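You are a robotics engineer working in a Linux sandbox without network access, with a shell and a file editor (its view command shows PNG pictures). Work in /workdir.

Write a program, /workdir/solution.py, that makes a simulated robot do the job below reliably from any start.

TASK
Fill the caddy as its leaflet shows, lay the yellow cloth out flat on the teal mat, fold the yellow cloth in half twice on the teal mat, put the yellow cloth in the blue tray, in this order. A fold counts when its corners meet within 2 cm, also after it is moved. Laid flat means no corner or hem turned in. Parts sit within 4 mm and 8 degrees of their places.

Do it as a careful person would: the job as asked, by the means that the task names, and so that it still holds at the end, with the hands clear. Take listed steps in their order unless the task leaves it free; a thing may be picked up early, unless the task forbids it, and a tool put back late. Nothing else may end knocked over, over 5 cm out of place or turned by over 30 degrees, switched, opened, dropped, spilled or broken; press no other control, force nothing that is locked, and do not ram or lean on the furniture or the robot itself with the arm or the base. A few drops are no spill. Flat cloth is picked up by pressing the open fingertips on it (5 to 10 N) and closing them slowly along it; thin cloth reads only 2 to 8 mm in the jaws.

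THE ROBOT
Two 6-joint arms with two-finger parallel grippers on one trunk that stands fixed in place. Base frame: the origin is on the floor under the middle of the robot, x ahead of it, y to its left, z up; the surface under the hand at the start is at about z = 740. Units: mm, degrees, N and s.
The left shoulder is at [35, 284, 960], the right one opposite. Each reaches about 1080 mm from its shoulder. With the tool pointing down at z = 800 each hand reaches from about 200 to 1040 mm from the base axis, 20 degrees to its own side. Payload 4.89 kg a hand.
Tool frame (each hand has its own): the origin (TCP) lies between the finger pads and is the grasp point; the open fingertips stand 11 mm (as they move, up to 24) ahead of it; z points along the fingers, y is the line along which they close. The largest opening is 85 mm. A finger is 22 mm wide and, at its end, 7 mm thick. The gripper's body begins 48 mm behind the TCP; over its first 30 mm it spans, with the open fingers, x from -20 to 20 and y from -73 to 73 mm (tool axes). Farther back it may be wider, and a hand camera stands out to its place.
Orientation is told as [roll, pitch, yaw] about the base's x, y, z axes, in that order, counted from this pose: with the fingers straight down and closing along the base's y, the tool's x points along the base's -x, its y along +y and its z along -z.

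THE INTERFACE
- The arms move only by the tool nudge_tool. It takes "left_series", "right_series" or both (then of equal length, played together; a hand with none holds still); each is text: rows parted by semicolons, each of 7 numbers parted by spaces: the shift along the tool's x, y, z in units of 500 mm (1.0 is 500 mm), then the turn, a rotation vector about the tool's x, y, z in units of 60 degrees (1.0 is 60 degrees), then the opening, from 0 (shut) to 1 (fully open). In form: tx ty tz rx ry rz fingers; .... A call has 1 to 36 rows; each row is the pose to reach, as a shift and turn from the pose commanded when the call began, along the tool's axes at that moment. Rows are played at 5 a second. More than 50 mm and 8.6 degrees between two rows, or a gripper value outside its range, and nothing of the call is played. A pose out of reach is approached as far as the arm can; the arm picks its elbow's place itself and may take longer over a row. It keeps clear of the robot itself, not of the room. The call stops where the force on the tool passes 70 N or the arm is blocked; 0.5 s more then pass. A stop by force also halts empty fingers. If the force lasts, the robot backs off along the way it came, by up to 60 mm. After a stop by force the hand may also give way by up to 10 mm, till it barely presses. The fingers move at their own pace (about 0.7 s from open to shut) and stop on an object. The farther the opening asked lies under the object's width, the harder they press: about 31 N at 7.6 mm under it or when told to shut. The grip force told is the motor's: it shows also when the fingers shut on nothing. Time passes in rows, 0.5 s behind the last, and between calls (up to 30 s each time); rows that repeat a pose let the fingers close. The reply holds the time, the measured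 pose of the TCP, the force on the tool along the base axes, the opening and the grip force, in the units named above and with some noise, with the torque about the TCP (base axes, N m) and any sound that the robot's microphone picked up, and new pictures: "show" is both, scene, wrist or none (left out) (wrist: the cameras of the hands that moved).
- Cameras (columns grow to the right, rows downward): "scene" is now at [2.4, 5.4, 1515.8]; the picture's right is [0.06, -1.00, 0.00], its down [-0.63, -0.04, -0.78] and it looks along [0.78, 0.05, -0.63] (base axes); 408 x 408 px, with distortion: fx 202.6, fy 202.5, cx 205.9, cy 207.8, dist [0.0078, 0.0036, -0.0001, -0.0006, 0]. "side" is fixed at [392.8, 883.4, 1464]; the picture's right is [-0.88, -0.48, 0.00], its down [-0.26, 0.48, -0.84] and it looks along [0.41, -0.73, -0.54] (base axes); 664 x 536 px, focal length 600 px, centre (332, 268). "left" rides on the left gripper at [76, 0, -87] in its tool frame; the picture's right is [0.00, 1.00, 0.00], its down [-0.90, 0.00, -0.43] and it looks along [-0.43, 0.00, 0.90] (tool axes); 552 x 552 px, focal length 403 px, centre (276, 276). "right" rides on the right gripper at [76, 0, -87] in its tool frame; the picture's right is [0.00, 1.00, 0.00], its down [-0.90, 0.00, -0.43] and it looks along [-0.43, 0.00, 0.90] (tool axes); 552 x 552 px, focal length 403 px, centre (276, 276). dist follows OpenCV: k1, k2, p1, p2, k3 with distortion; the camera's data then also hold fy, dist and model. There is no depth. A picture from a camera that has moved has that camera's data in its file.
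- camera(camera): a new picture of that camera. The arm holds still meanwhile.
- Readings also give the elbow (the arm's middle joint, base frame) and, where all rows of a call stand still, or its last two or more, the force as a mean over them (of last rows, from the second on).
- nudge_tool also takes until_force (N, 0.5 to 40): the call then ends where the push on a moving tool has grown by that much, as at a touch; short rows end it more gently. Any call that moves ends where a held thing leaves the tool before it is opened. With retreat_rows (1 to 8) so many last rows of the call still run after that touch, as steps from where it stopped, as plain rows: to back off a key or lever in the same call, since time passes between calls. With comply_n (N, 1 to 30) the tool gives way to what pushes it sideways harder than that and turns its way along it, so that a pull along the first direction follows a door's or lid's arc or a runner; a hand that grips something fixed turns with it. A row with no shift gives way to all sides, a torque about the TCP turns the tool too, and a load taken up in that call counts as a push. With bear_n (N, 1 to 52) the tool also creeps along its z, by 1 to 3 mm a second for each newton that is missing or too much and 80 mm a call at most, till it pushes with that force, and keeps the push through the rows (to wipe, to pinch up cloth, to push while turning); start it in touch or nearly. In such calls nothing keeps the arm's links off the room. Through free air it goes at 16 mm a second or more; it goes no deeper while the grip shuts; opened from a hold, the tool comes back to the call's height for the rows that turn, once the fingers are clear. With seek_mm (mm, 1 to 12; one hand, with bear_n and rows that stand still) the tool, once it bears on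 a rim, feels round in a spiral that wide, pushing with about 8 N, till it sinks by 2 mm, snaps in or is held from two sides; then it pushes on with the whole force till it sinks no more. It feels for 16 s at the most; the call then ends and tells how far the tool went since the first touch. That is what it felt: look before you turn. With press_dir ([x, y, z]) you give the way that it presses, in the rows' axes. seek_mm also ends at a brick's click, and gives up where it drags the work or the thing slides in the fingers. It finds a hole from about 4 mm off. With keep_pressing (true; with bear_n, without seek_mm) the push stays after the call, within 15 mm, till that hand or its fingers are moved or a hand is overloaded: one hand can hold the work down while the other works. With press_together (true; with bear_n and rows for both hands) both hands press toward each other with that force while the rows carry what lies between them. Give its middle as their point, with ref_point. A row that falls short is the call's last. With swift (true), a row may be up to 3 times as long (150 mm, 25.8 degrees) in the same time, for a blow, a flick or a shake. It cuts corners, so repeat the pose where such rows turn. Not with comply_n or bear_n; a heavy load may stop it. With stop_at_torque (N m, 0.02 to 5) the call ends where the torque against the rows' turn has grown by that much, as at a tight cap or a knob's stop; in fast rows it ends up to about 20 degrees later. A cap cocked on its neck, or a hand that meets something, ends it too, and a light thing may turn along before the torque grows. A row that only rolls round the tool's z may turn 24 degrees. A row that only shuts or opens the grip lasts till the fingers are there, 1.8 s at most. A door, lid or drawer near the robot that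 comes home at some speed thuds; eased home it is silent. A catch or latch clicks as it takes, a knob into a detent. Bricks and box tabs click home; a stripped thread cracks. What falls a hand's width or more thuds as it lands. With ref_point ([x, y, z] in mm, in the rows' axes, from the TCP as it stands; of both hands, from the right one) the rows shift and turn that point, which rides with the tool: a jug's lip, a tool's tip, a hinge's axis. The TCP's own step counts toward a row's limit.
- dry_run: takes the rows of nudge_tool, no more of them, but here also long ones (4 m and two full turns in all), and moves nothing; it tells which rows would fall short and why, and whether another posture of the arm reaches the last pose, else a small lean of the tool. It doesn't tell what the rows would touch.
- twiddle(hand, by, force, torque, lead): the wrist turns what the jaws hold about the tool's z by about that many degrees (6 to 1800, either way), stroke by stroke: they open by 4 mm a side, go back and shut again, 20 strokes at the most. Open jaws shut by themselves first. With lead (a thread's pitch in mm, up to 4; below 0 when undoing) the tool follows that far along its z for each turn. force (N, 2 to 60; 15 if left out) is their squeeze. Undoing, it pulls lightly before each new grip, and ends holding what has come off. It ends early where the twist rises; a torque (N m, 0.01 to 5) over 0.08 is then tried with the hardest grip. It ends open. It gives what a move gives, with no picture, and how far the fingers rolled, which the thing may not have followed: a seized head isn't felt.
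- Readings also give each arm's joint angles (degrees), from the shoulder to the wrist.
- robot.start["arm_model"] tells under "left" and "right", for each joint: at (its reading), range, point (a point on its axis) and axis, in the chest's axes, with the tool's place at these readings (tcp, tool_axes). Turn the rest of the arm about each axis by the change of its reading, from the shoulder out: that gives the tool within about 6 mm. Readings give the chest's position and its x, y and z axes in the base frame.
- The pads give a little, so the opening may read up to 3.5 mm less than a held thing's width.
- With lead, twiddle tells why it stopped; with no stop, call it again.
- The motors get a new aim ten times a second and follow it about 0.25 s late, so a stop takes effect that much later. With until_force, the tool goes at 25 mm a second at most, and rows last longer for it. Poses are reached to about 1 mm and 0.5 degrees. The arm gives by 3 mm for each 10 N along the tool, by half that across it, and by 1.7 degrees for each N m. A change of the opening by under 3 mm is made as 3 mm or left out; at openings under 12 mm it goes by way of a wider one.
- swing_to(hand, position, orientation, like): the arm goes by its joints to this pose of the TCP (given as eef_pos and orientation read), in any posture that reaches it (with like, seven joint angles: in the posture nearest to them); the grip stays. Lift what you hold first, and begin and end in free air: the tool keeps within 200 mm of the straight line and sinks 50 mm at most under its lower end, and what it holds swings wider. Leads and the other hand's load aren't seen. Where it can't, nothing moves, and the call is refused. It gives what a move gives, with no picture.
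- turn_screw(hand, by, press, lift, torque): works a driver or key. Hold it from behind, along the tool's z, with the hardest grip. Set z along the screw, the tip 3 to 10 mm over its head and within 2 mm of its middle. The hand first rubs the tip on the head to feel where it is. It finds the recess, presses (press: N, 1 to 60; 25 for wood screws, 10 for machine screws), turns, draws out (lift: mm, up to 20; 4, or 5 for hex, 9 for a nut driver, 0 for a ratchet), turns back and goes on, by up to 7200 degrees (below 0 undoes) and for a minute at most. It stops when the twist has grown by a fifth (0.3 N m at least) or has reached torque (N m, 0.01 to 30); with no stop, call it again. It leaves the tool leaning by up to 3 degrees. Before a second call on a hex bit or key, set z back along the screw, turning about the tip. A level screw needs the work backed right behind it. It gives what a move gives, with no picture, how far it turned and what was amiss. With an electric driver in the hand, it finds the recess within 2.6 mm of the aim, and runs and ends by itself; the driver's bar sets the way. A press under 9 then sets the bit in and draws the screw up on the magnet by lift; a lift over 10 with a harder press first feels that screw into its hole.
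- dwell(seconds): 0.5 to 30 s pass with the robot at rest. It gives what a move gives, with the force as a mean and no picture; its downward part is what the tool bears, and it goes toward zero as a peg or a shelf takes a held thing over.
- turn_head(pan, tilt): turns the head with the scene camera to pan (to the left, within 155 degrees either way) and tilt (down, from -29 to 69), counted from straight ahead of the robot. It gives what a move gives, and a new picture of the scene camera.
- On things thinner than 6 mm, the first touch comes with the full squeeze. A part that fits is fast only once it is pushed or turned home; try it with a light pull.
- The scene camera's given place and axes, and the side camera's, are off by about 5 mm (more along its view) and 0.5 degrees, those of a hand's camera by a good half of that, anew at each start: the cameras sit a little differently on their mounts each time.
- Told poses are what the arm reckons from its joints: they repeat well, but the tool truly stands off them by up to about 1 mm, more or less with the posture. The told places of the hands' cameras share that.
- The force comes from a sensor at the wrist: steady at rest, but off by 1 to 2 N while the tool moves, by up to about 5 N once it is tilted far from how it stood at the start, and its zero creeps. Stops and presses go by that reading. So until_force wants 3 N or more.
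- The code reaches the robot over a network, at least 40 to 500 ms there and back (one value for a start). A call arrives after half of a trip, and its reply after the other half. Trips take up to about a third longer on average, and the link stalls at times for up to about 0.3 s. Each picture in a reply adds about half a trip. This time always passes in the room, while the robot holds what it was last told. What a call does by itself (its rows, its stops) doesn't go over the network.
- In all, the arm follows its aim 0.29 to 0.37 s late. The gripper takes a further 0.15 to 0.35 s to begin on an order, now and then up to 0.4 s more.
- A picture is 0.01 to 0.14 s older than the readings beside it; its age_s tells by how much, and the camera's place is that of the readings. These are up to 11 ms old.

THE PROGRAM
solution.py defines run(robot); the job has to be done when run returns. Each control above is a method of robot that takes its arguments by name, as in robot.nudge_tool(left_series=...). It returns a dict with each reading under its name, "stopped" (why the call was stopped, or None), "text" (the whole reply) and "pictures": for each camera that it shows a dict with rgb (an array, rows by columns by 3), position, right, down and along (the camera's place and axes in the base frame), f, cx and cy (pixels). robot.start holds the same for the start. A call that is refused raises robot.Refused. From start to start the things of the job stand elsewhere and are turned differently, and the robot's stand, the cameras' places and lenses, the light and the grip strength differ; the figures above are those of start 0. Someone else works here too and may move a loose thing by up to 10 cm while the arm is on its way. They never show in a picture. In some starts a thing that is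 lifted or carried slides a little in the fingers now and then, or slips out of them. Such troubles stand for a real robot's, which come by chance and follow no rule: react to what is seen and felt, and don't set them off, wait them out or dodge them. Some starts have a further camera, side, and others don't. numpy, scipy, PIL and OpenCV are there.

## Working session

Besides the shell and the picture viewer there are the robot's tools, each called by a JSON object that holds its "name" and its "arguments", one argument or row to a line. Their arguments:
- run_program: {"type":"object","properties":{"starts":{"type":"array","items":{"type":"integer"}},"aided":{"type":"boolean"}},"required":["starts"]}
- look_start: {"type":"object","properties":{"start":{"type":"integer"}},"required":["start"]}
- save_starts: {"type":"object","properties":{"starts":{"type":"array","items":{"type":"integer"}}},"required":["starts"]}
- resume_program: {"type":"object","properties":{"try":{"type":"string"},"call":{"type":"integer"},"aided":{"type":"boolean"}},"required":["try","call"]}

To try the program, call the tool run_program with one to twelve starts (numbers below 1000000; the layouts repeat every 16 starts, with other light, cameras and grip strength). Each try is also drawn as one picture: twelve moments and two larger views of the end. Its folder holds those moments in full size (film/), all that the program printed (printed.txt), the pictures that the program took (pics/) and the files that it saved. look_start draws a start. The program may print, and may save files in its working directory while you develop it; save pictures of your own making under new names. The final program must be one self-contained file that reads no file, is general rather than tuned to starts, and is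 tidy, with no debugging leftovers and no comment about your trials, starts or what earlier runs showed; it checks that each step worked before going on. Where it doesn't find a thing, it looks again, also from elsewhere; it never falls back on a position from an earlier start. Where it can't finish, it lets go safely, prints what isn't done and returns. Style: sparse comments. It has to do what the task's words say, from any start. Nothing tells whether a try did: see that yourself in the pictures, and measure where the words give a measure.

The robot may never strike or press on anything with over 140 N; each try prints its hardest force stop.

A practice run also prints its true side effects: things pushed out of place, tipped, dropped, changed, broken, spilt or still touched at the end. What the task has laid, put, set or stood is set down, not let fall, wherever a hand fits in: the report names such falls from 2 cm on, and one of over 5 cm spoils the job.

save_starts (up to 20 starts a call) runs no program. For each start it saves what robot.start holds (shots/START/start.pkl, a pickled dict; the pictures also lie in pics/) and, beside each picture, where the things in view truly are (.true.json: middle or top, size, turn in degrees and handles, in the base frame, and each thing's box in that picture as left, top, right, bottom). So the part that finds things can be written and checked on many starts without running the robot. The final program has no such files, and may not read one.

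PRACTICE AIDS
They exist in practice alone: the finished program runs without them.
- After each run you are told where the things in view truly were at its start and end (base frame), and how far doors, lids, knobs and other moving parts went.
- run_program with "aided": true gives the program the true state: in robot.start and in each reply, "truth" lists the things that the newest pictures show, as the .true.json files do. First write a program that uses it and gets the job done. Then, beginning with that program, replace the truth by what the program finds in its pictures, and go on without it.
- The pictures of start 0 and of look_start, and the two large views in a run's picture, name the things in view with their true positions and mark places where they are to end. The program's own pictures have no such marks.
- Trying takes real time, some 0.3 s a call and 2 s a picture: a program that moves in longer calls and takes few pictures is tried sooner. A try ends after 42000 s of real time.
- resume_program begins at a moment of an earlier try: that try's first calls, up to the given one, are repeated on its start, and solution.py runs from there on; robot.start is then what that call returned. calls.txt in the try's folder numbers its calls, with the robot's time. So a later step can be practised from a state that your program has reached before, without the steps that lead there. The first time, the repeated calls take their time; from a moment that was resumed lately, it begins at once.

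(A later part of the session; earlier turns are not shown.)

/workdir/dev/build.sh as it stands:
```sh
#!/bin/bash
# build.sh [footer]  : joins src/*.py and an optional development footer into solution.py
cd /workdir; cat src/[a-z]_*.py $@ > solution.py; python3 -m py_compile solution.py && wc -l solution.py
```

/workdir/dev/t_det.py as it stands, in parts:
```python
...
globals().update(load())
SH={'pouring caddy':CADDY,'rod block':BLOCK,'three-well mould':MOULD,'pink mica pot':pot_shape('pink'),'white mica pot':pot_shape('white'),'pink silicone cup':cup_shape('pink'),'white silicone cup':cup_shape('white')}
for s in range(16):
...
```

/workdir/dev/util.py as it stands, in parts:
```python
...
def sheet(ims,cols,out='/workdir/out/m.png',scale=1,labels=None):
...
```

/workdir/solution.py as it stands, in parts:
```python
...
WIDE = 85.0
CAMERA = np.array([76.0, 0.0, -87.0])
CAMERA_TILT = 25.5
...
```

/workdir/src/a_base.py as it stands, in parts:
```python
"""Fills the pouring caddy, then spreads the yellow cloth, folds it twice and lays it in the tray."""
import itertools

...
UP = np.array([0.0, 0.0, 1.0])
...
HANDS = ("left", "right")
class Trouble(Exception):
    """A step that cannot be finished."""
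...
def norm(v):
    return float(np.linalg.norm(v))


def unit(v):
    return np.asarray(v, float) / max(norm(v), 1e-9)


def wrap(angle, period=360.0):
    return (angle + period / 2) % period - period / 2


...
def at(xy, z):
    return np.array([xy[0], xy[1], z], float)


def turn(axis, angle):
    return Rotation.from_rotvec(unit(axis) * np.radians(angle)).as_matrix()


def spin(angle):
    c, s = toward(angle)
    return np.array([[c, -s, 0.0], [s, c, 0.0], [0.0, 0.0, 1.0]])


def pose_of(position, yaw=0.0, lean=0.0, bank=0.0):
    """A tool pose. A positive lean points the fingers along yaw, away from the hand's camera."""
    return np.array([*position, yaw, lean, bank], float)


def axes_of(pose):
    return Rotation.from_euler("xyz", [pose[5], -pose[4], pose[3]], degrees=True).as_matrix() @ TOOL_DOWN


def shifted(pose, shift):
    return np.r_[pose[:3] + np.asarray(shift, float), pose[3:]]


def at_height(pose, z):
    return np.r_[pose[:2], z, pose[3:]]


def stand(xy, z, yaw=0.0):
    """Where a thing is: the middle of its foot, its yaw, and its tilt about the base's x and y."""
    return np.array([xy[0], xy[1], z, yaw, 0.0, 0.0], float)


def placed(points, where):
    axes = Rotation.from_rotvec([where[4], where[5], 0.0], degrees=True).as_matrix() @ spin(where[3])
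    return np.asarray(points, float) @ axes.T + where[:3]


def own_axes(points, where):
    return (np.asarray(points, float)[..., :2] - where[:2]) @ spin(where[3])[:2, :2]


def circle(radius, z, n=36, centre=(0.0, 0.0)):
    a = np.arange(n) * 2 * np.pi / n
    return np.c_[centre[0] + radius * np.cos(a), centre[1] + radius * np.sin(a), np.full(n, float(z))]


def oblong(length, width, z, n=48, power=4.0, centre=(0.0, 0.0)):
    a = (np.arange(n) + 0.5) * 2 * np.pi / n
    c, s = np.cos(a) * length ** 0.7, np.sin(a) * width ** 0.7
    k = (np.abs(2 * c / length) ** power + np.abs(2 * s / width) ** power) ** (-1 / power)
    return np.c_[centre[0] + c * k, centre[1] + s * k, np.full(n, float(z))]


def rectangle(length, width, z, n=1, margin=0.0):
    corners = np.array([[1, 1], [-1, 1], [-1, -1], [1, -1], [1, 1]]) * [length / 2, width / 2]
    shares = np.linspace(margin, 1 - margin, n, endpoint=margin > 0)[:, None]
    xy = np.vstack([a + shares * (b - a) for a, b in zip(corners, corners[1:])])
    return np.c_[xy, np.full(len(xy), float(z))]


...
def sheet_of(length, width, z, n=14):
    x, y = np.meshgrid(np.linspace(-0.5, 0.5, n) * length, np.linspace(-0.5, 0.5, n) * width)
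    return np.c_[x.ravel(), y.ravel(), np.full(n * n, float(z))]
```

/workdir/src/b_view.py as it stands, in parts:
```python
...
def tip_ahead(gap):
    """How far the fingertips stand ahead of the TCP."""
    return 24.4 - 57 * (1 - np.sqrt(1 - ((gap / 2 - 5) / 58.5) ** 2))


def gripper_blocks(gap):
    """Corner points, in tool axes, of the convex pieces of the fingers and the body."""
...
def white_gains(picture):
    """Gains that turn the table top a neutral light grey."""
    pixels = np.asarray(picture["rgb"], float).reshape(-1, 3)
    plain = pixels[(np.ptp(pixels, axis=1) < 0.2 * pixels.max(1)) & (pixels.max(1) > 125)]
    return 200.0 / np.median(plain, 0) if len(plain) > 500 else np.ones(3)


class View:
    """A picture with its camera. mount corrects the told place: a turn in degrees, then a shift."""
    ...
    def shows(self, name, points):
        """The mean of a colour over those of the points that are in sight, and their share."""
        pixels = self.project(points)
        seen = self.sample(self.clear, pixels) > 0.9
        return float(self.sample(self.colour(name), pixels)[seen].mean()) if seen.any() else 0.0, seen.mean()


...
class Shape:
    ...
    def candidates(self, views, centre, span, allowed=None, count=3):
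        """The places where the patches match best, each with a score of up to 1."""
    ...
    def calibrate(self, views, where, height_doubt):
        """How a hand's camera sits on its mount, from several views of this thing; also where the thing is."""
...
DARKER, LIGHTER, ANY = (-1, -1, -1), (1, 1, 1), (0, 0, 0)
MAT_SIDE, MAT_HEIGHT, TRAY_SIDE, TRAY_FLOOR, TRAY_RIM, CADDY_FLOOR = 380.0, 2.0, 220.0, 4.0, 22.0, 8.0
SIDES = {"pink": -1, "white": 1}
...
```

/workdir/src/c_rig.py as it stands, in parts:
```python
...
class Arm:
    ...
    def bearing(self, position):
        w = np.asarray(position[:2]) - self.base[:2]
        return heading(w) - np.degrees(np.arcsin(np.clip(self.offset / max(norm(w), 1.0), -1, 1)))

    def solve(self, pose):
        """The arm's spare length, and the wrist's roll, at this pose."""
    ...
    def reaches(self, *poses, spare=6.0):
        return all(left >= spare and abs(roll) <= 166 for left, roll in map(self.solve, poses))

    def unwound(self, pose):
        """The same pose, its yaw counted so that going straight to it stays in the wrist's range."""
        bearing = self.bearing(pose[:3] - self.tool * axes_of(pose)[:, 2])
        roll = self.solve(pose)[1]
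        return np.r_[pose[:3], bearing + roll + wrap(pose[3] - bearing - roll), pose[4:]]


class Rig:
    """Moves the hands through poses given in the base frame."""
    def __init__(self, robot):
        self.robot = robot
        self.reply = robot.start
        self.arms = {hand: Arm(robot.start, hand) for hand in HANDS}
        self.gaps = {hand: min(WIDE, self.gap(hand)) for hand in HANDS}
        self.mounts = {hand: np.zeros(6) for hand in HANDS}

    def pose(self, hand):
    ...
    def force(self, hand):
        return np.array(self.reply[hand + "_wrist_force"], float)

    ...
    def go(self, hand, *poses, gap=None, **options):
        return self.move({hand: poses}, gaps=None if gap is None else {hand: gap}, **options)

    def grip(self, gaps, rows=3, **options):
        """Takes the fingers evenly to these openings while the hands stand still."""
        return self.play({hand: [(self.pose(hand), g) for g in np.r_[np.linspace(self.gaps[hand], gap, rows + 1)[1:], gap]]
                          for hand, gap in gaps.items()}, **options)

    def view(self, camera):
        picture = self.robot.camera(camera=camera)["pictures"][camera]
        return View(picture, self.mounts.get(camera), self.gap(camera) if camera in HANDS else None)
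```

```bash
cd /workdir; python3 - <<'E'
s=open('/workdir/src/c_rig.py').read()
s=s.replace('''        self.mounts = {hand: np.zeros(6) for hand in HANDS}
''','''        self.mounts = {}
        self.gains = {name: white_gains(picture) for name, picture in robot.start["pictures"].items()}
''')
s=s[:s.index('    def view(self, camera):')]+'''    def view(self, camera, picture=None):
        picture = picture or self.robot.camera(camera=camera)["pictures"][camera]
        gains = self.gains[camera] if camera in self.gains else white_gains(picture)
        return View(picture, gains, self.mounts.get(camera), self.gap(camera) if camera in HANDS else None)

'''
open('/workdir/src/c_rig.py','w').write(s)
E
cat > src/d_bench.py <<'E'

# ---------------------------------------------------------------- the work bench

@functools.lru_cache(maxsize=None)
def hand_balls(gap):
    """Balls (x, y, z, radius) in tool axes that cover the hand and its camera."""
    points = np.vstack([(a + b) / 2 for block in gripper_blocks(gap)[:4]
                        for a, b in itertools.combinations_with_replacement(block, 2)])
    points = np.unique(np.rint(points), axis=0)
    return np.vstack([np.c_[points, np.zeros(len(points))], [0, 0, -95, 45], [0, 0, -160, 48],
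                      [*(CAMERA + [5, 0, -15]), 32], [45, 0, -115, 22], [-50, 0, -125, 30]])


def eye_pose(target, distance, yaw, lean, above=6.0):
    """The tool pose whose camera sees the target at this distance, some degrees above the picture's middle."""
    axes = axes_of(pose_of((0, 0, 0), yaw, lean))
    along = axes @ turn([0, 1, 0], above - CAMERA_TILT) @ UP
    return pose_of(target - distance * along - axes @ CAMERA, yaw, lean)


class Bench:
    """What is known of the table, and how to get about over it."""

    def __init__(self, robot):
        self.rig = Rig(robot)
        self.table = 740.0
        self.mat = self.caddy = self.block = self.tray = None
        self.parts = [Part("mould", "purple")] + [Part(kind, colour) for kind in RINGS for colour in ("white", "pink")]
        self.heap = None

    def on_mat(self, x, y, z=0.0):
        return placed([x, y, z], self.mat)

    def ground(self, xy):
        return self.table + MAT_HEIGHT * (np.abs(own_axes(xy, self.mat)).max() < MAT_SIDE / 2 + 12)

    def columns(self, skip=None):
        """What stands in the way, as upright cylinders (x, y, top, radius)."""
        found = [np.c_[placed(part.columns[:, :3], part.where), part.columns[:, 3]]
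                 for part in self.parts if part.where is not None and part is not skip]
        if self.caddy is not None:
            rings = np.array([(side * x, y, z, r) for x, y, _, r, z in RINGS.values() for side in (-1, 1)])
            found.append(np.c_[placed(rings[:, :3], self.caddy), rings[:, 3]])
            found.append(np.c_[placed(sheet_of(170, 110, CADDY_FLOOR + 4, 4), self.caddy), np.full(16, 38)])
        if self.block is not None:
            found.append(np.c_[placed([(x, 0, 35) for x in (-28, 0, 28)], self.block), np.full(3, 32)])
        if self.tray is not None:
            found.append(np.c_[placed(rectangle(212, 212, TRAY_RIM, 14), self.tray), np.full(56, 8)])
        return np.vstack(found + [[0, 0, 0, 0]])

    def clearance(self, poses, gap, skip=None, load=None):
        """The least room, at each pose, between the hand with its load and what stands on the table."""
        balls = hand_balls(round(gap))
        if load is not None:
            balls = np.vstack([balls, np.c_[load, np.zeros(len(load))]])
        columns, room = self.columns(skip), []
        for pose in poses:
            points = balls[:, :3] @ axes_of(pose).T + pose[:3]
            near = columns[(np.linalg.norm(columns[:, :2] - pose[:2], axis=1) < 260) | (columns[:, 3] == 0)]
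            beside = np.linalg.norm(points[:, None, :2] - near[:, :2], axis=2) - near[:, 3]
            free = np.maximum(beside, points[:, None, 2] - near[:, 2]).min(1)
            if self.mat is not None:
                # The leaflet leans back behind the mat.
                ahead = own_axes(points, self.mat)[:, 0] - MAT_SIDE / 2 - 45
                free = np.minimum(free, 0.9 * (0.45 * (points[:, 2] - self.table) - ahead))
            room.append((free - balls[:, 3]).min())
        return np.array(room)

    def drawn_in(self, hand, pose, by):
        return shifted(pose, at(-by * unit(pose[:2] - self.rig.arms[hand].base[:2]), 0))

    def route(self, hand, goal, gap, skip=None, load=None):
        """The lowest of a few simple ways to the goal that stays in reach and clear of things."""
        arm = self.rig.arms[hand]
        start, goal = self.rig.pose(hand), arm.unwound(goal)
        need = min(14.0, self.clearance([start, goal], gap, skip, load).min() - 2)
        spare = min(4.0, arm.solve(start)[0] - 1)
        across = at(unit(spin(90)[:2, :2] @ (goal - start)[:2]), 0)
        lowest = min(start[2], goal[2])
        for z in [0.0, *np.arange(lowest + 20, max(lowest + 200, self.table + 300), 20)]:
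            for inward, aside in ((0, 0), (60, 0), (0, 70), (0, -70), (130, 0), (220, 0)):
                ends = [at_height(p, max(p[2], z)) for p in (start, goal)]
                ends = [p if arm.reaches(p, spare=spare) else self.drawn_in(hand, p, 8 - arm.solve(p)[0]) for p in ends]
                vias = [shifted(self.drawn_in(hand, ends[0] + share * (ends[1] - ends[0]), inward), aside * across)
                        for share in (0.25, 0.75) if inward or aside]
                path = [start, ends[0], *vias, ends[1], goal]
                path = [b for a, b in zip(path, path[1:]) if norm(b - a) > 1e-6] or [goal]
                steps = [p for a, b in zip([start] + path, path) for p in np.linspace(a, b, int(norm(b - a) / 12) + 2)]
                if arm.reaches(*steps, spare=spare) and all(
                        self.clearance([p], gap, skip, load)[0] >= need for p in steps):
                    return path
        raise Trouble(f"no free way for the {hand} hand")

    def travel(self, hand, goal, gap=None, skip=None, load=None, **options):
        gap = self.rig.gaps[hand] if gap is None else gap
        path = self.route(hand, goal, max(gap, self.rig.gap(hand)), skip, load)
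        return self.rig.go(hand, *path, gap=gap, **options)

    def park(self, hand):
        """Takes a hand out of the other's way and out of the pictures."""
        arm = self.rig.arms[hand]
        side = np.sign(arm.base[1])
        y = side * np.clip(side * self.mat[1] + 420, 380, 620)
        goal = pose_of((540, y, self.table + 280), arm.bearing((540, y)))
        if norm(self.rig.pose(hand)[:3] - goal[:3]) > 30:
            self.travel(hand, goal, WIDE)

    def look(self, hand, xy, distance=330.0, roll=0.0, lean=0.0):
        """A picture of a place on the table, from as nearly this side and distance as the arm allows."""
        arm = self.rig.arms[hand]
        target, yaw = at(xy, self.table + 15), arm.bearing(xy) + roll
        tilts = [lean + more * np.sign(np.cos(np.radians(roll))) for more in (0, 7, 14, 21)]
        poses = [eye_pose(target, distance, yaw, tilt) for tilt in tilts]
        poses = [at_height(pose, max(pose[2], self.table + 150)) for pose in poses]
        pose = next((p for p in poses if arm.reaches(p, spare=15)), poses[-1])
        while not arm.reaches(pose, spare=15) and norm(pose[:2] - arm.base[:2]) > 400:
            pose = self.drawn_in(hand, pose, 10)
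        self.travel(hand, pose, WIDE, settle=2)
        return self.rig.view(hand)

    def spot(self, shape, views, xy, span, least, allowed=None, z=None):
        """Where the pictures show this shape within span of xy, or None."""
        best = (0.0, None)
        for view in views:
            for where, score in shape.candidates([view], at(xy, self.table if z is None else z), span, allowed):
                if score >= least:
                    where = shape.fit([view], where, reaches=(12, 7, 4, 2))
                    support, seen = shape.support(view, where)
                    if support > 0.55 and seen > 0.45 and score * support * seen > best[0]:
                        best = (score * support * seen, where)
        return best[1]

    def search(self, name, finder, first):
        """Looks here and there over the table till the finder has its thing."""
        places = [(x, y) for y in (0, 220, 420, -220, -420, 620) for x in (-90, 90)]
        places = [self.on_mat(x, y)[:2] for x, y in places]
        for k, xy in enumerate([first, first] + sorted(places, key=lambda p: norm(p - first))):
            hand = max(HANDS, key=lambda h: 250 * (h == "left") - norm(xy - self.rig.arms[h].base[:2]))
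            self.park(other(hand))
            found = finder(self.look(hand, xy, 340, roll=(0, 70, -40)[min(k, 2)]), xy)
            if found is not None:
                return found
        raise Trouble(f"the {name} is nowhere to be seen")

    def find_mat(self):
        rig = self.rig
        views = [rig.view(name, picture) for name, picture in rig.robot.start["pictures"].items() if name != "side"]
        for pan in (0, 30, -30, None):
            where, score = next(MAT.candidates(views, np.array([800.0, 0.0, self.table]), 600))
            if score > 0.5:
                self.mat = stand(where, self.table, wrap(where[3], 90))
                return
            if pan is not None:
                views = [rig.view("scene", rig.robot.turn_head(pan=pan, tilt=42)["pictures"]["scene"])]
        raise Trouble("the teal mat is nowhere to be seen")

    def find_caddy(self):
        first = self.on_mat(50, 380)[:2] if self.caddy is None else self.caddy[:2]
        self.caddy = self.search("caddy", lambda view, xy: self.spot(CADDY, [view], xy, 200, 0.5), first)

    def survey(self):
        """Finds the fixtures and measures how the hands' cameras sit."""
        rig = self.rig
        self.find_mat()
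        for _ in range(3):
            self.find_caddy()
            views = [self.look("left", self.caddy[:2], *how)
                     for how in ((225, 0, 0), (250, -75, -10), (270, -150, -20), (260, 110, -15))]
            mount, caddy = CADDY.calibrate(views, self.caddy, 1.0)
            if min(CADDY.support(view, caddy)[0] for view in views) > 0.8:
                break
        else:
            raise Trouble("the pictures of the caddy do not agree")
        rig.mounts["left"], self.caddy, self.table = mount, caddy, caddy[2]
        self.park("left")
        self.mat[2] = self.table
        views = [self.look("right", self.on_mat(x, y)[:2], *how) for x, y, *how in
                 ((-20, -20, 400, 0, 0), (-110, -110, 230, -100, -15), (-20, -40, 380, 150, -20), (-100, -110, 240, 60, -15))]
        self.mat = MAT.fit(views[:1], self.mat, reaches=(30, 14, 7, 3))
        rig.mounts["right"], mat = MAT.calibrate(views, self.mat, 0.1)
        self.mat = stand(mat, self.table, mat[3])
        self.tray = self.spot(TRAY, views, self.mat[:2], 450, 0.6)
        return views


def other(hand):
    return HANDS[1 - HANDS.index(hand)]

E
sed -i 's/^import itertools/import functools\nimport itertools/' src/a_base.py
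cat > src/e_caddy.py <<'E'

# ---------------------------------------------------------------- filling the caddy

class Part:
    """A part of the set: how it looks, how it is held and where it belongs in the caddy."""

    # width in the jaws, squeeze, height of the hold, how far ahead of the TCP the hold lies, height, radius
    SIZES = {"mould": (46.0, 5.0, 11.5, 17.0, 16.0, 25.0), "pot": (41.5, 5.0, 35.0, 7.0, 41.0, 21.0),
             "cup": (55.0, 4.0, 57.0, 7.0, 62.0, 28.0), "rod": (9.0, 7.0, 97.0, 10.0, 110.0, 5.0)}

    def __init__(self, kind, colour):
        self.kind, self.colour, self.name = kind, colour, f"{colour} {kind}"
        self.width, self.squeeze, self.hold, self.ahead, self.height, self.radius = self.SIZES[kind]
        self.opening = self.width + 19
        self.where, self.seated = None, False
        if kind == "mould":
            self.shape, self.seat, self.rim = MOULD, at(MOULD_SEAT, CADDY_FLOOR), 6.0
            self.columns = np.array([(x, 0, self.height, self.radius) for x in (-28, 0, 28)])
            self.foot = oblong(102, 47, 0, 24)
        else:
            x, y, _, _, top = RINGS[kind]
            self.shape = None if kind == "rod" else {"pot": pot_shape, "cup": cup_shape}[kind](colour)
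            self.seat, self.rim = np.array([SIDES[colour] * x, y, CADDY_FLOOR]), top - CADDY_FLOOR
            self.columns = np.array([(0, 0, self.height, self.radius)])
            self.foot = circle(self.radius, 0, 14)

    def grasp(self, where, yaw, lean):
        axes = axes_of(pose_of((0, 0, 0), yaw, lean))
        hold = self.hold + (11 * abs(np.sin(np.radians(lean))) if self.kind == "mould" else 0)
        return pose_of(where[:3] + hold * UP - self.ahead * axes[:, 2], yaw, lean)


def backed(pose, by):
    return shifted(pose, -by * axes_of(pose)[:, 2])


class Filler:
    """Puts the parts into the caddy in the leaflet's order."""

    LEANS = (0, 9, -9, 17, -17, 25, -25, 33, -33)

    def __init__(self, bench):
        self.bench, self.rig = bench, bench.rig

    def run(self, views):
        bench = self.bench
        bench.park("right")
        for part in bench.parts:
            if part.kind != "rod":
                part.where = self.spot(part, views, bench.mat[:2], 300)
        self.find_block()
        for part in bench.parts:
            if part.where is None:
                self.find(part)
        for part in bench.parts:
            for _ in range(7):
                if not part.seated:
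                    self.bring(part)
            if not part.seated:
                raise Trouble(f"the {part.name} is not in its place")

    def seat_of(self, part):
        caddy = self.bench.caddy
        where = placed(part.seat, caddy)
        return stand(where, where[2], caddy[3])

    # -- seeing the parts

    def spot(self, part, views, xy, span):
        """Where the pictures show this loose part, or None."""
        bench = self.bench

        def allowed(ground):
            free = (np.abs(own_axes(ground, bench.caddy)) > (120, 90)).any(-1)
            return free & (np.abs(own_axes(ground, bench.mat) - (0, 0))[..., 0] < MAT_SIDE / 2 + 45)

        least = {"mould": 0.7, "pot": 0.7, "cup": 0.72 if part.colour == "pink" else 0.55}[part.kind]
        for view in views:
            where = bench.spot(part.shape, [view], xy, span, least, allowed, bench.ground(xy))
            if where is not None:
                where = part.shape.fit([view], stand(where, bench.ground(where), where[3]), reaches=(5, 3, 2))
                if part.kind == "mould":
                    where = max(where, where + 180 * YAW, key=lambda w: WELLS.support(view, w)[0])
                return where
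        return None

    def spot_rods(self, view, xy, span):
        """Finds the block and which rod stands in which of its holes."""
        bench = self.bench
        block = bench.spot(BLOCK, [view], xy, span, 0.7)
        if block is None:
            return None
        bench.block = block
        holes = [stand(placed([x, 0, 0], block), bench.table + 5) for x in (-28, 28)]
        waiting = [part for part in bench.parts if part.kind == "rod" and not part.seated]
        for part in waiting:
            shares = [view.shows("pink" if part.colour == "pink" else "pale", placed(np.outer(range(33, 52, 2), UP), hole))
                      for hole in holes]
            k = int(np.argmax([share for share, _ in shares]))
            part.where = holes[k] if shares[k][0] > 0.6 else None
        return block

    def find_block(self):
        bench = self.bench
        first = bench.on_mat(-150, 310)[:2] if bench.block is None else bench.block[:2]
        bench.search("rod block", lambda view, xy: self.spot_rods(view, xy, 200), first)

    def find(self, part):
        bench = self.bench
        if part.kind == "rod":
            self.find_block()
            if part.where is None:
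                raise Trouble(f"the {part.name} is not in its block")
        else:
            first = bench.mat[:2] if part.where is None else part.where[:2]
            part.where = bench.search(part.name, lambda view, xy: self.spot(part, [view], xy, 220), first)

    def refresh(self, view, xy):
        """Takes note of loose parts that this picture shows somewhere else."""
        for part in self.bench.parts:
            if part.kind != "rod" and not part.seated and part.where is not None and norm(part.where[:2] - xy) < 220:
                where = self.spot(part, [view], part.where[:2], 115)
                if where is not None:
                    part.where = where

    # -- planning

    def holds(self, hand, part, where, lean, rise, gap):
        """The yaws from which this hand can hold the part there, with a cost for each."""
        arm, found = self.rig.arms[hand], {}
        for yaw in (0, 180) if part.kind == "mould" else range(0, 360, 10):
            pose = part.grasp(where, where[3] + yaw, lean)
            if arm.reaches(pose, shifted(pose, rise * UP), backed(pose, 60)):
                room = self.bench.clearance([pose, backed(pose, 25)], gap, part).min()
                if room > 3:
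                    spare, roll = arm.solve(pose)
                    found[yaw] = abs(roll) / 60 + max(0, 16 - room) / 3 + max(0, 25 - spare) / 10
        return found

    def plan(self, hand, part, goals):
        """How this hand can take the part to one of the goals: the goal, the lean and both yaws."""
        best = (np.inf, None)
        for lean in self.LEANS:
            picks = self.holds(hand, part, part.where, lean, 40, part.opening) if abs(lean) / 8 < best[0] else {}
            for goal in goals if picks else ():
                puts = self.holds(hand, part, goal, lean, part.rim + 18, part.width + 12)
                for a, b in itertools.product(picks, puts):
                    cost = picks[a] + puts[b] + abs(lean) / 8
                    if cost < best[0] and (a == b or part.kind != "mould"):
                        best = (cost, (goal, lean, part.where[3] + a, goal[3] + b))
        return best[1]

    def halfway(self, part):
        """Free spots on the mat, nearest to the left arm first, to hand a part over at."""
        bench = self.bench
        columns = bench.columns(part)
        spots = [bench.on_mat(x, y, MAT_HEIGHT) for x in range(-130, 131, 20) for y in range(-130, 131, 20)]
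        room = [min(45, (np.linalg.norm(columns[:, :2] - s[:2], axis=1) - columns[:, 3]).min() - part.foot[:, 0].max())
                for s in spots]
        base = self.rig.arms["left"].base[:2]
        order = sorted(range(len(spots)), key=lambda k: max(norm(spots[k][:2] - base), 820) - 4 * room[k])
        return [stand(spots[k], spots[k][2], yaw) for k in order[:6] for yaw in ((0, 90) if part.kind == "mould" else (0,))]

    # -- handling

    def bring(self, part):
        """One try at taking the part to its seat, or nearer to it."""
        bench = self.bench
        seat = self.seat_of(part)
        for hand, to_seat in (("left", True), ("right", True), ("right", False), ("left", False)):
            plan = self.plan(hand, part, [seat] if to_seat else self.halfway(part))
            if plan:
                break
        else:
            raise Trouble(f"the {part.name} is out of reach")
        goal, lean, pick_yaw, put_yaw = plan
        note("bring", part.name, hand, to_seat, lean, round(pick_yaw), round(put_yaw), part.where[:4].round(1))
        bench.park(other(hand))
        held = self.pick(hand, part, pick_yaw, lean)
        if held is not None:
            self.put(hand, part, held, goal, put_yaw, lean, to_seat)

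    def pick(self, hand, part, yaw, lean):
        """Takes the part up; returns where its foot is in tool axes, or None if it has to be planned anew."""
        bench, rig = self.bench, self.rig
        was = part.where
        bench.travel(hand, backed(part.grasp(was, yaw, lean), 60), WIDE, settle=2)
        view = rig.view(hand)
        if part.kind == "rod":
            seen = self.spot_rods(view, bench.block[:2], 115) is not None and part.where is not None
        else:
            self.refresh(view, was[:2])
            seen = part.where is not was
        if not seen:
            part.where = was
            self.find(part)
            return None
        if part.kind == "mould":
            yaw += wrap(part.where[3] - was[3])
        grasp = part.grasp(part.where, yaw, lean)
        note("seen", (part.where - was)[:4].round(1))
        if norm(part.where[:2] - was[:2]) > 12 or abs(wrap(yaw - rig.pose(hand)[3])) > 15 or \
                bench.clearance([grasp], part.opening, part)[0] < 1:
            return None
        rig.go(hand, backed(grasp, 45), gap=part.opening, settle=3)
        if rig.go(hand, grasp, step=5, settle=2, until_force=6):
            note("stopped", rig.reply["stopped"])
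            rig.go(hand, backed(grasp, 60))
            return None
        rig.grip({hand: part.width - part.squeeze}, rows=5)
        here = rig.pose(hand)
        note("gripped", rig.gap(hand), rig.reply[hand + "_gripper_force"], (here - grasp).round(1))
        if not self.holding(hand, part):
            rig.grip({hand: part.opening})
            rig.go(hand, backed(grasp, 60))
            return None
        held = axes_of(here).T @ (part.where[:3] - here[:3]) * (1, 0, 1)
        rig.go(hand, shifted(here, (40 if part.kind == "rod" else 22) * UP), step=8)
        return held

    def holding(self, hand, part):
        return part.width - part.squeeze + 0.8 < self.rig.gap(hand) < part.width + 3

    def put(self, hand, part, held, goal, yaw, lean, to_seat):
        bench, rig = self.bench, self.rig
        axes = axes_of(pose_of((0, 0, 0), yaw, lean))
        foot = part.foot @ spin(yaw).T @ axes + held
        load = np.vstack([foot, foot + min(part.height, 30) * UP @ axes])
        rise = part.rim + 18 if to_seat else 22
        down = pose_of(goal[:3] - axes @ held, yaw, lean)
        stopped = bench.travel(hand, shifted(down, rise * UP), skip=part, load=load, step=24, settle=2)
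        note("carried", stopped, rig.gap(hand))
        view = rig.view(hand)
        if to_seat:
            caddy = CADDY.fit([view], bench.caddy, reaches=(5, 3, 2))
            note("caddy", (caddy - bench.caddy)[:4].round(2), np.round(CADDY.support(view, caddy), 2))
        rig.go(hand, shifted(down, (rise - 14) * UP), settle=2)
        note("over", (rig.pose(hand) - down).round(1))
        stopped = rig.go(hand, shifted(down, -2 * UP), step=2.5, until_force=4)
        note("down", stopped, (rig.pose(hand) - down).round(1), rig.force(hand))
        if rig.pose(hand)[2] - down[2] > 2.5:
            rig.grip({hand: rig.gaps[hand]}, bear_n=8, seek_mm=4, press_dir=list(-UP @ axes))
            note("seek", rig.reply["stopped"], rig.reply["text"][-300:], (rig.pose(hand) - down).round(1))
        rig.grip({hand: part.width + 12}, rows=4)
        rig.go(hand, backed(rig.pose(hand), 30), backed(rig.pose(hand), 60), step=15, settle=2)
        view = rig.view(hand)
        part.where, part.seated = goal, to_seat

E
cat > dev/f_common.py <<'E'

# ---- development only
import json as _json, traceback as _tb, time as _time
_LOG = open("log.txt", "w")
_STATE = {"n": 0, "truth": None, "clock": 0}
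def note(*a):
    print(f"[{_STATE['n']} {_STATE['clock']:.0f}s {_time.time()-_T0:.0f}r]", *a, file=_LOG, flush=True)
_T0 = _time.time()
np.set_printoptions(suppress=True, linewidth=200, precision=2)
class Spy:
    def __init__(s, r):
        s._r = r; s.start = r.start; s.Refused = r.Refused; s._t = open("truth.jsonl", "w")
        _STATE["truth"] = r.start.get("truth")
    def __getattr__(s, name):
        def call(**k):
            r = getattr(s._r, name)(**k); _STATE["n"] += 1
            _STATE["clock"] = r.get("clock", _STATE["clock"])
            rec = {"n": _STATE["n"], "name": name, "opts": {a: b for a, b in k.items() if "series" not in a}, "stopped": r.get("stopped")}
            rec.update({a: b for a, b in r.items() if a.startswith(HANDS) and "joint" not in a and "elbow" not in a})
            if r.get("pictures"):
                rec["cam"] = {c: np.array(p["position"]).tolist() for c, p in r["pictures"].items()}
                if r.get("truth"): _STATE["truth"] = rec["truth"] = r["truth"]
            rec["say"] = [l for l in r.get("text", "").split("\n") if not l.startswith(("left_", "right_", "chest", "head", "clock", "left joints", "right joints", "taken"))]
            print(_json.dumps(rec, default=float), file=s._t, flush=True)
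            return r
        return call
def true(name):
    return next((t for t in _STATE["truth"] or [] if t["name"] == name), None)
E
cat > dev/f_fill.py <<'E'
def run(robot):
    try:
        bench = Bench(Spy(robot))
        views = bench.survey()
        note(bench.rig.mounts, bench.mat, bench.caddy, bench.tray)
        Filler(bench).run(views)
        bench.park("left")
    except Exception:
        note(_tb.format_exc()); print(_tb.format_exc()[-600:])
E
dev/build.sh dev/f_common.py dev/f_fill.py
```

```text
972 solution.py
```

{"name": "run_program", "arguments": {
  "starts": [0],
  "aided": true
}}

```text
start 0: the program ran to its end; ended at 339 s after 124 calls; force stops 0; side effects: none; picture: runs/005_start0/film.png
truly, at the start (base frame, mm): pouring caddy middle [871.0, 415.0, 762.0], turned 125.0 degrees; three-well mould middle [823.0, -18.0, 750.0], turned 68.0 degrees; pink silicone cup middle [654.0, -118.0, 773.0], turned -98.0 degrees; pink mica pot middle [838.0, 134.0, 762.0], turned 105.0 degrees; pink stirring rod middle [633.0, 283.0, 800.0], turned 4.0 degrees; white silicone cup middle [962.0, 85.0, 773.0], turned 92.0 degrees; white mica pot middle [765.0, 91.0, 762.0], turned -23.0 degrees; white stirring rod middle [629.0, 339.0, 800.0], turned 4.0 degrees; yellow cloth middle [979.0, -329.0, 760.0], its own corners [[910.0, -360.0, 743.0], [994.0, -433.0, 750.0], [1000.0, -312.0, 784.0], [946.0, -191.0, 741.0]], 27% lying open; teal mat top [820.0, 0.0, 742.0], turned -90.0 degrees; pour tray top [730.0, -335.0, 744.0], turned -90.0 degrees; rod block middle [631.0, 311.0, 757.0], turned -86.0 degrees; blue tray middle [730.0, -335.0, 751.0], turned -90.0 degrees
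truly, at the end (base frame, mm): pouring caddy middle [872.0, 413.0, 762.0], turned 125.0 degrees; three-well mould middle [909.0, 440.0, 760.0], turned 125.0 degrees; pink silicone cup middle [882.0, 325.0, 783.0], turned -74.0 degrees; pink mica pot middle [959.0, 369.0, 772.0], turned 103.0 degrees; pink stirring rod middle [844.0, 365.0, 807.0], turned 56.0 degrees; white silicone cup middle [792.0, 454.0, 783.0], turned 78.0 degrees; white mica pot middle [862.0, 511.0, 772.0], turned -18.0 degrees; white stirring rod middle [818.0, 404.0, 807.0], turned 18.0 degrees; yellow cloth middle [979.0, -329.0, 760.0], its own corners [[910.0, -360.0, 743.0], [994.0, -433.0, 750.0], [1000.0, -312.0, 784.0], [946.0, -191.0, 741.0]], 27% lying open; teal mat top [820.0, 0.0, 742.0], turned -90.0 degrees; pour tray top [730.0, -335.0, 744.0], turned -90.0 degrees; rod block middle [631.0, 311.0, 757.0], turned -86.0 degrees; blue tray middle [730.0, -335.0, 751.0], turned -90.0 degrees
```

```bash
cd /workdir; cut -c1-330 runs/005_start0/log.txt | head -70
```

```text
[22 52s 36r] {'left': array([-0.2 , -0.3 , -0.07, -0.24,  0.37,  1.72]), 'right': array([ 0.06,  0.42, -0.07,  1.23,  2.56,  3.2 ])} [821.8   -0.36 739.73  -0.06   0.     0.  ] [871.99 415.41 739.73 125.02   0.     0.  ] None
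[25 60s 41r] bring purple mould left True 0 248 305 [825.  -17.6 741.7  67.9]
[27 64s 44r] seen [-1.7  0.5  0.   0.4]
[30 72s 50r] gripped 45.9 20.2 [  -0.2    0.3    0.3 -359.8   -0.3    0.1]
[32 80s 61r] carried None 45.9
[33 80s 62r] caddy [-0.2  -0.01  0.   -0.  ] [0.79 0.39]
[34 82s 64r] over [  -0.3   -0.7    9.8 -360.     0.1    0.2]
[35 83s 67r] down stopped in row 5 (left hand): the force on the tool changed by as much as was asked; the commanded pose now lies on the row's line, as far along as the tool got [  -0.3    0.     4.1 -360.    -0.     0.2] [0.5 0.3 0.2]
[36 101s 104r] seek None ight_elbow: [50.9, -410.0, 1385.0]
left joints allow a turn about the tool's z of: [110.0, -240.0]
the left tool went since the first touch: [-5.8, 0.8, -2.2]
chest position: [-0.3, -0.1, 960.0]
chest axes: [[1.0, 0.0, 0.0003], [0.0, 1.0, 0.0001], [-0.0003, -0.0001, 1.0]]
head pan, tilt: [3.5, 38.8] [  -5.5    0.7    1.9 -359.8    0.1    0. ]
[39 106s 109r] bring white pot left True 0 340 345 [767.1  91.2 741.7   0. ]
[41 110s 112r] seen [-1.1 -0.2  0.   0. ]
[44 118s 117r] gripped 42.2 17.9 [   0.2   -0.1    0.1 -359.8   -0.    -0.2]
[46 126s 124r] carried None 42.2
[47 126s 124r] caddy [-3.31 -0.42  0.   -0.38] [0.8  0.37]
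[48 127s 126r] over [  -0.9    0.2   17.  -359.8    0.1    0.2]
[49 129s 127r] down stopped in row 5 (left hand): the force on the tool changed by as much as was asked; the commanded pose now lies on the row's line, as far along as the tool got [  -0.2   -0.2   12.3 -359.8    0.1    0.2] [-0.1  0.   0.2]
[50 132s 131r] seek stopped in row 4 (left hand): it sank and bears again, or is held from two sides; the commanded pose is now the measured one ol went since the first touch: [-1.0, 0.2, -7.6]
chest position: [0.0, -0.0, 960.0]
chest axes: [[1.0, 0.0, 0.0], [0.0, 1.0, 0.0], [0.0, 0.0, 1.0]]
head pan, tilt: [3.5, 38.8]
stopped in row 4 (left hand): it sank and bears again, or is held from two sides; the commanded pose is now the measured one [  -1.6   -0.2    4.1 -359.9   -0.    -0.1]
[53 136s 135r] bring pink pot left True 0 350 345 [839.9 134.1 741.7   0. ]
[55 140s 137r] seen [-1.6  0.2  0.   0. ]
[58 148s 143r] gripped 42.2 17.2 [   0.2    0.    -0.4 -360.     0.2   -0.1]
[60 154s 148r] carried None 42.2
[61 154s 149r] caddy [-3.21 -0.03  0.   -0.39] [0.8  0.39]
[62 156s 150r] over [   0.    -0.1   16.9 -360.     0.3    0. ]
[63 157s 152r] down stopped in row 5 (left hand): the force on the tool changed by as much as was asked; the commanded pose now lies on the row's line, as far along as the tool got [   0.3    0.2   12.9 -360.     0.3    0. ] [ 0.6 -0.1  0.9]
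[64 171s 170r] seek stopped in row 4 (left hand): it sank and bears again, or is held from two sides; the commanded pose is now the measured one l went since the first touch: [-2.1, -2.4, -9.4]
chest position: [0.0, -0.0, 960.0]
chest axes: [[1.0, 0.0, 0.0], [0.0, 1.0, 0.0], [0.0, 0.0, 1.0]]
head pan, tilt: [3.5, 38.8]
stopped in row 4 (left hand): it sank and bears again, or is held from two sides; the commanded pose is now the measured one [  -1.8   -2.4    3.4 -358.4   -0.8    0.1]
[67 175s 174r] bring white cup left True 17 350 335 [965.5  85.3 741.7   0. ]
[69 178s 176r] seen [-2.1 -0.5  0.   0. ]
[72 187s 182r] gripped 52.0 1.3 [   0.1    0.4    1.  -360.1    0.1   -0.2]
[74 194s 189r] carried None 52.0
[75 194s 190r] caddy [-1.07 -1.06  0.    0.03] [0.41 0.66]
[76 196s 192r] over [  -0.3   -0.    19.4 -360.3   -0.2   -0.2]
[77 199s 195r] down stopped in row 10 (left hand): the force on the tool changed by as much as was asked; the commanded pose now lies on the row's line, as far along as the tool got [  -0.4   -0.5    2.7 -360.     0.     0.2] [-0.1 -0.1 -0.5]
[78 205s 203r] seek stopped in row 4 (left hand): it sank and bears again, or is held from two sides; the commanded pose is now the measured one e first touch: [-0.2, -0.7, -23.0]
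chest position: [0.0, -0.1, 960.0]
chest axes: [[1.0, 0.0, 0.0001], [0.0, 1.0, 0.0001], [-0.0001, -0.0001, 1.0]]
head pan, tilt: [3.5, 38.8]
stopped in row 4 (left hand): it sank and bears again, or is held from two sides; the commanded pose is now the measured one [  -0.4   -1.5  -26.4 -360.     0.8   -0.2]
[81 209s 208r] bring pink cup left True 0 330 355 [ 655.3 -118.4  741.7    0. ]
[83 214s 211r] seen [-1.   0.5  0.   0. ]
[86 223s 217r] gripped 52.0 8.1 [   0.1   -0.    -0.4 -360.     0.4   -0.1]
[88 230s 224r] carried None 51.7
[89 230s 224r] caddy [-1.27 -1.09  0.    0.  ] [0.64 0.48]
[90 231s 226r] over [   0.4   -0.1   20.6 -359.8    0.1    0. ]
[91 233s 228r] down stopped in row 5 (left hand): the force on the tool changed by as much as was asked; the commanded pose now lies on the row's line, as far along as the tool got [   0.2   -0.6   15.6 -359.8    0.1    0. ] [ 0.1 -0.4 -0.4]
[92 242s 241r] seek stopped in row 4 (left hand): it sank and bears again, or is held from two sides; the commanded pose is now the measured one nce the first touch: [-0.9, -0.4, -39.5]
chest position: [-0.1, -0.0, 960.0]
chest axes: [[1.0, 0.0, 0.0001], [0.0, 1.0, 0.0], [-0.0001, 0.0, 1.0]]
head pan, tilt: [3.5, 38.8]
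stopped in row 4 (left hand): it sank and bears again, or is held from two sides; the commanded pose is now the measured one [  -0.2   -0.8  -27.3 -359.8    0.2    0. ]
[95 246s 245r] bring white rod left True 0 10 365 [629.3 339.  744.7   0. ]
[97 249s 248r] seen [-0.2  0.2  0.   0. ]
[100 257s 254r] gripped 8.8 22.4 [-0.   0.5 -0.2  0.   0.1  0.1]
[102 263s 259r] carried None 8.8
[103 263s 260r] caddy [-1.32 -1.19  0.    0.02] [0.59 0.8 ]
[104 264s 261r] over [  -0.2   -0.1   40.4 -360.3   -0.1   -0.3]
[105 268s 267r] down stopped in row 17 (left hand): the force on the tool changed by as much as was asked; the commanded pose now lies on the row's line, as far along as the tool got [  -0.    -0.6    3.9 -359.8   -0.2    0.1] [ 0.3 -0.3  0.7]
[106 286s 296r] seek None ight_elbow: [50.9, -410.0, 1385.0]
```

```bash
cd /workdir; python3 -c "
import sys; sys.path.insert(0,'dev')
from util import *
fs=sorted(glob.glob('runs/005_start0/pics/*_left.png'))
print(len(fs))
fs=[fs[i] for i in (7,8,9,11,12,17,18,20,21,22,23,24,25,26,27)]
sheet(fs,5,scale=.7,labels=[f[-12:-9] for f in fs])"; tail -22 runs/005_start0/log.txt | grep '^\[' | cut -c1-250
```

```text
28
[103 263s 260r] caddy [-1.32 -1.19  0.    0.02] [0.59 0.8 ]
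[104 264s 261r] over [  -0.2   -0.1   40.4 -360.3   -0.1   -0.3]
[105 268s 267r] down stopped in row 17 (left hand): the force on the tool changed by as much as was asked; the commanded pose now lies on the row's line, as far along as the tool got [  -0.    -0.6    3.9 -359.8   -0.2    0.1] [ 0.3 -0.3  0.7]
[106 286s 296r] seek None ight_elbow: [50.9, -410.0, 1385.0]
[109 291s 301r] bring pink rod left True 0 0 385 [632.8 283.3 744.7   0. ]
[111 294s 304r] seen [ 0.5 -0.2  0.   0. ]
[114 302s 310r] gripped 8.8 22.1 [ 0.1  0.4 -0.1 -0.3  0.1 -0.1]
[116 307s 316r] carried None 8.8
[117 307s 317r] caddy [ 1.03 -2.28  0.   -0.1 ] [0.57 0.85]
[118 309s 318r] over [   0.3    0.2   40.  -359.9    0.1    0.3]
[119 311s 321r] down stopped in row 6 (left hand): the force on the tool changed by as much as was asked; the commanded pose now lies on the row's line, as far along as the tool got [   0.6   -0.3   34.3 -359.9    0.1    0.2] [ 0.1 -0.5 -0.3]
[120 331s 353r] seek None ight_elbow: [50.9, -410.0, 1385.0]
```

View /workdir/out/m.png

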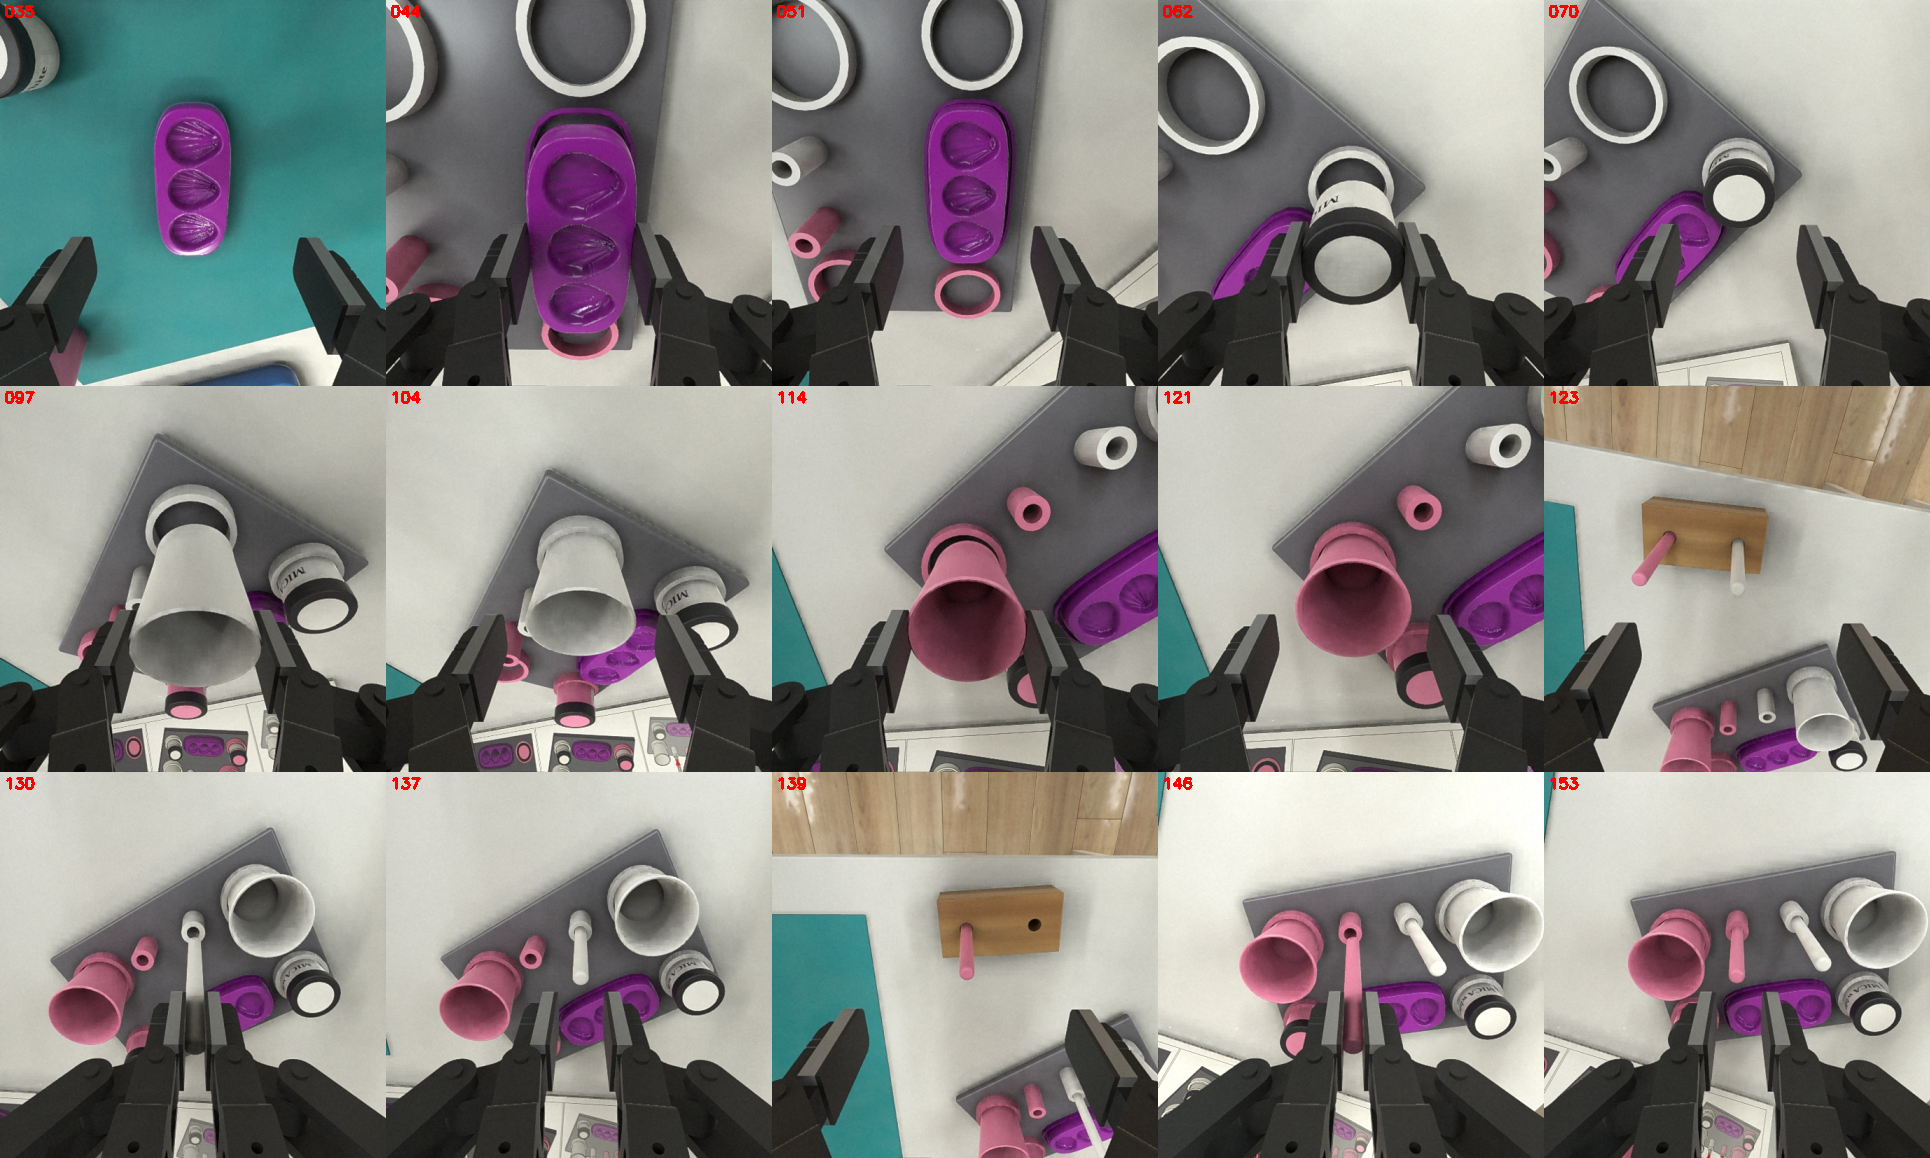

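```bash
cd /workdir; sed -i 's/380.0, 2.0, 220.0, 4.0, 22.0, 8.0/380.0, 2.0, 220.0, 4.0, 22.0, 12.0/' src/b_view.py
cat >> dev/f_common.py <<'E'
def resumed(robot, s, mounts):
    """A bench as it would stand after the caddy is filled."""
    import pickle, glob
    first = pickle.load(open(f"/workdir/shots/{s}/start.pkl", "rb"))
    spy = Spy(robot); spy.start = {**first, **{k: v for k, v in robot.start.items() if k != "pictures"}}
    bench = Bench(spy); T = {}
    for f in glob.glob(f"/workdir/shots/{s}/pics/*.true.json"):
        T.update({t["name"]: t for t in _json.load(open(f))["things"]})
    bench.mat = stand(T["teal mat"]["top"], 740); bench.tray = stand(T["blue tray"]["centre"], 740)
    bench.caddy = stand(T["pouring caddy"]["centre"], 740, T["pouring caddy"]["yaw"])
    bench.block = stand(T["rod block"]["centre"], 740, T["rod block"]["yaw"])
    for p in bench.parts:
        w = placed(p.seat, bench.caddy); p.where, p.seated = stand(w, w[2], bench.caddy[3]), True
    bench.rig.mounts = {h: np.array(m) for h, m in zip(HANDS, mounts)}
    return bench
M0 = ([-0.2, -0.3, -0.07, -0.24, 0.37, 1.72], [0.06, 0.42, -0.07, 1.23, 2.56, 3.2])
def cloth_truth():
    t = true("yellow cloth")
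    return t and (np.array(t["own_corners"]).astype(int).tolist(), t["lies_open"], t["top_z"], {k: v for k, v in t.items() if k not in ("own_corners", "lies_open", "top_z", "name", "centre", "corners", "box")})
E
cat > dev/f_x.py <<'E'
def pinch(rig, hand, xy, z, yaw, lean=0, gap=40, force=7, rows=10):
    A = axes_of(pose_of((0,0,0), yaw, lean))
    low = tip_ahead(gap)
    p = pose_of(at(xy, z + 11*abs(np.sin(np.radians(lean)))) - low*A[:,2], yaw, lean)
    rig.go(hand, shifted(p, 40*UP), gap=gap)
    rig.go(hand, shifted(p, 8*UP))
    s = rig.go(hand, shifted(p, -6*UP), step=2, until_force=3)
    note("touch", s and s[:30], (rig.pose(hand)-p)[:3], rig.force(hand)); rig.view(hand)
    s = rig.grip({hand: 0}, rows=rows, bear_n=force, press_dir=list(-UP@A))
    note("pinch", s, (rig.pose(hand)-p)[:3], rig.force(hand), rig.gap(hand)); rig.view(hand)
def run(robot):
  try:
    bench = resumed(robot, 0, M0); rig = bench.rig
    note(robot.start.keys())
    bench.look("right", (960,-300), 260)
    c = np.array(true("yellow cloth")["own_corners"]); note(cloth_truth())
    xy = c[3][:2] + 28*unit((10,-40))
    pinch(rig, "right", xy, 740, 10, 10)
    p = rig.pose("right")
    rig.go("right", shifted(p, 30*UP), step=10); rig.view("right"); note(rig.gap("right"))
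    rig.go("right", shifted(p, (-20,0,150)), step=20); rig.view("right"); rig.view("side"); note(rig.gap("right"), cloth_truth())
    rig.go("right", pose_of((820,-60,1050), 10, 10), pose_of((760,0,1220), 10, 20), step=20); rig.view("right"); rig.view("side"); rig.view("scene"); note(rig.gap("right"), rig.force("right"), cloth_truth())
    rig.go("left", pose_of((650,330,1000), -70, 45)); rig.view("left");note(cloth_truth())
  except Exception:
        note(_tb.format_exc()); print(_tb.format_exc()[-600:])
E
dev/build.sh dev/f_common.py dev/f_x.py
cat > dev/show.py <<'E'
import sys,os; sys.path.insert(0,'/workdir/dev')
from util import *
# show.py run [cols scale slice pattern]
d=sorted(glob.glob(f'/workdir/runs/{sys.argv[1]}*'))[0]; a=sys.argv[2:]
cols=int(a[0]) if a else 4; scale=float(a[1]) if len(a)>1 else .7
fs=[f for f in sorted(glob.glob(d+'/pics/*'+(a[3] if len(a)>3 else '')+'.png')) if not os.path.basename(f).startswith('000')]
if len(a)>2: fs=eval(f'fs[{a[2]}]') if ':' in a[2] else [fs[int(i)] for i in a[2].split(',')]
ims=[np.array(Image.open(f).convert('RGB')) for f in fs]; ims=[cv2.resize(i,(552,552*i.shape[0]//i.shape[1]),interpolation=cv2.INTER_AREA) for i in ims]
sheet(ims,cols,scale=scale,labels=[os.path.basename(f)[:-4] for f in fs])
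E
```

```text
1007 solution.py
```

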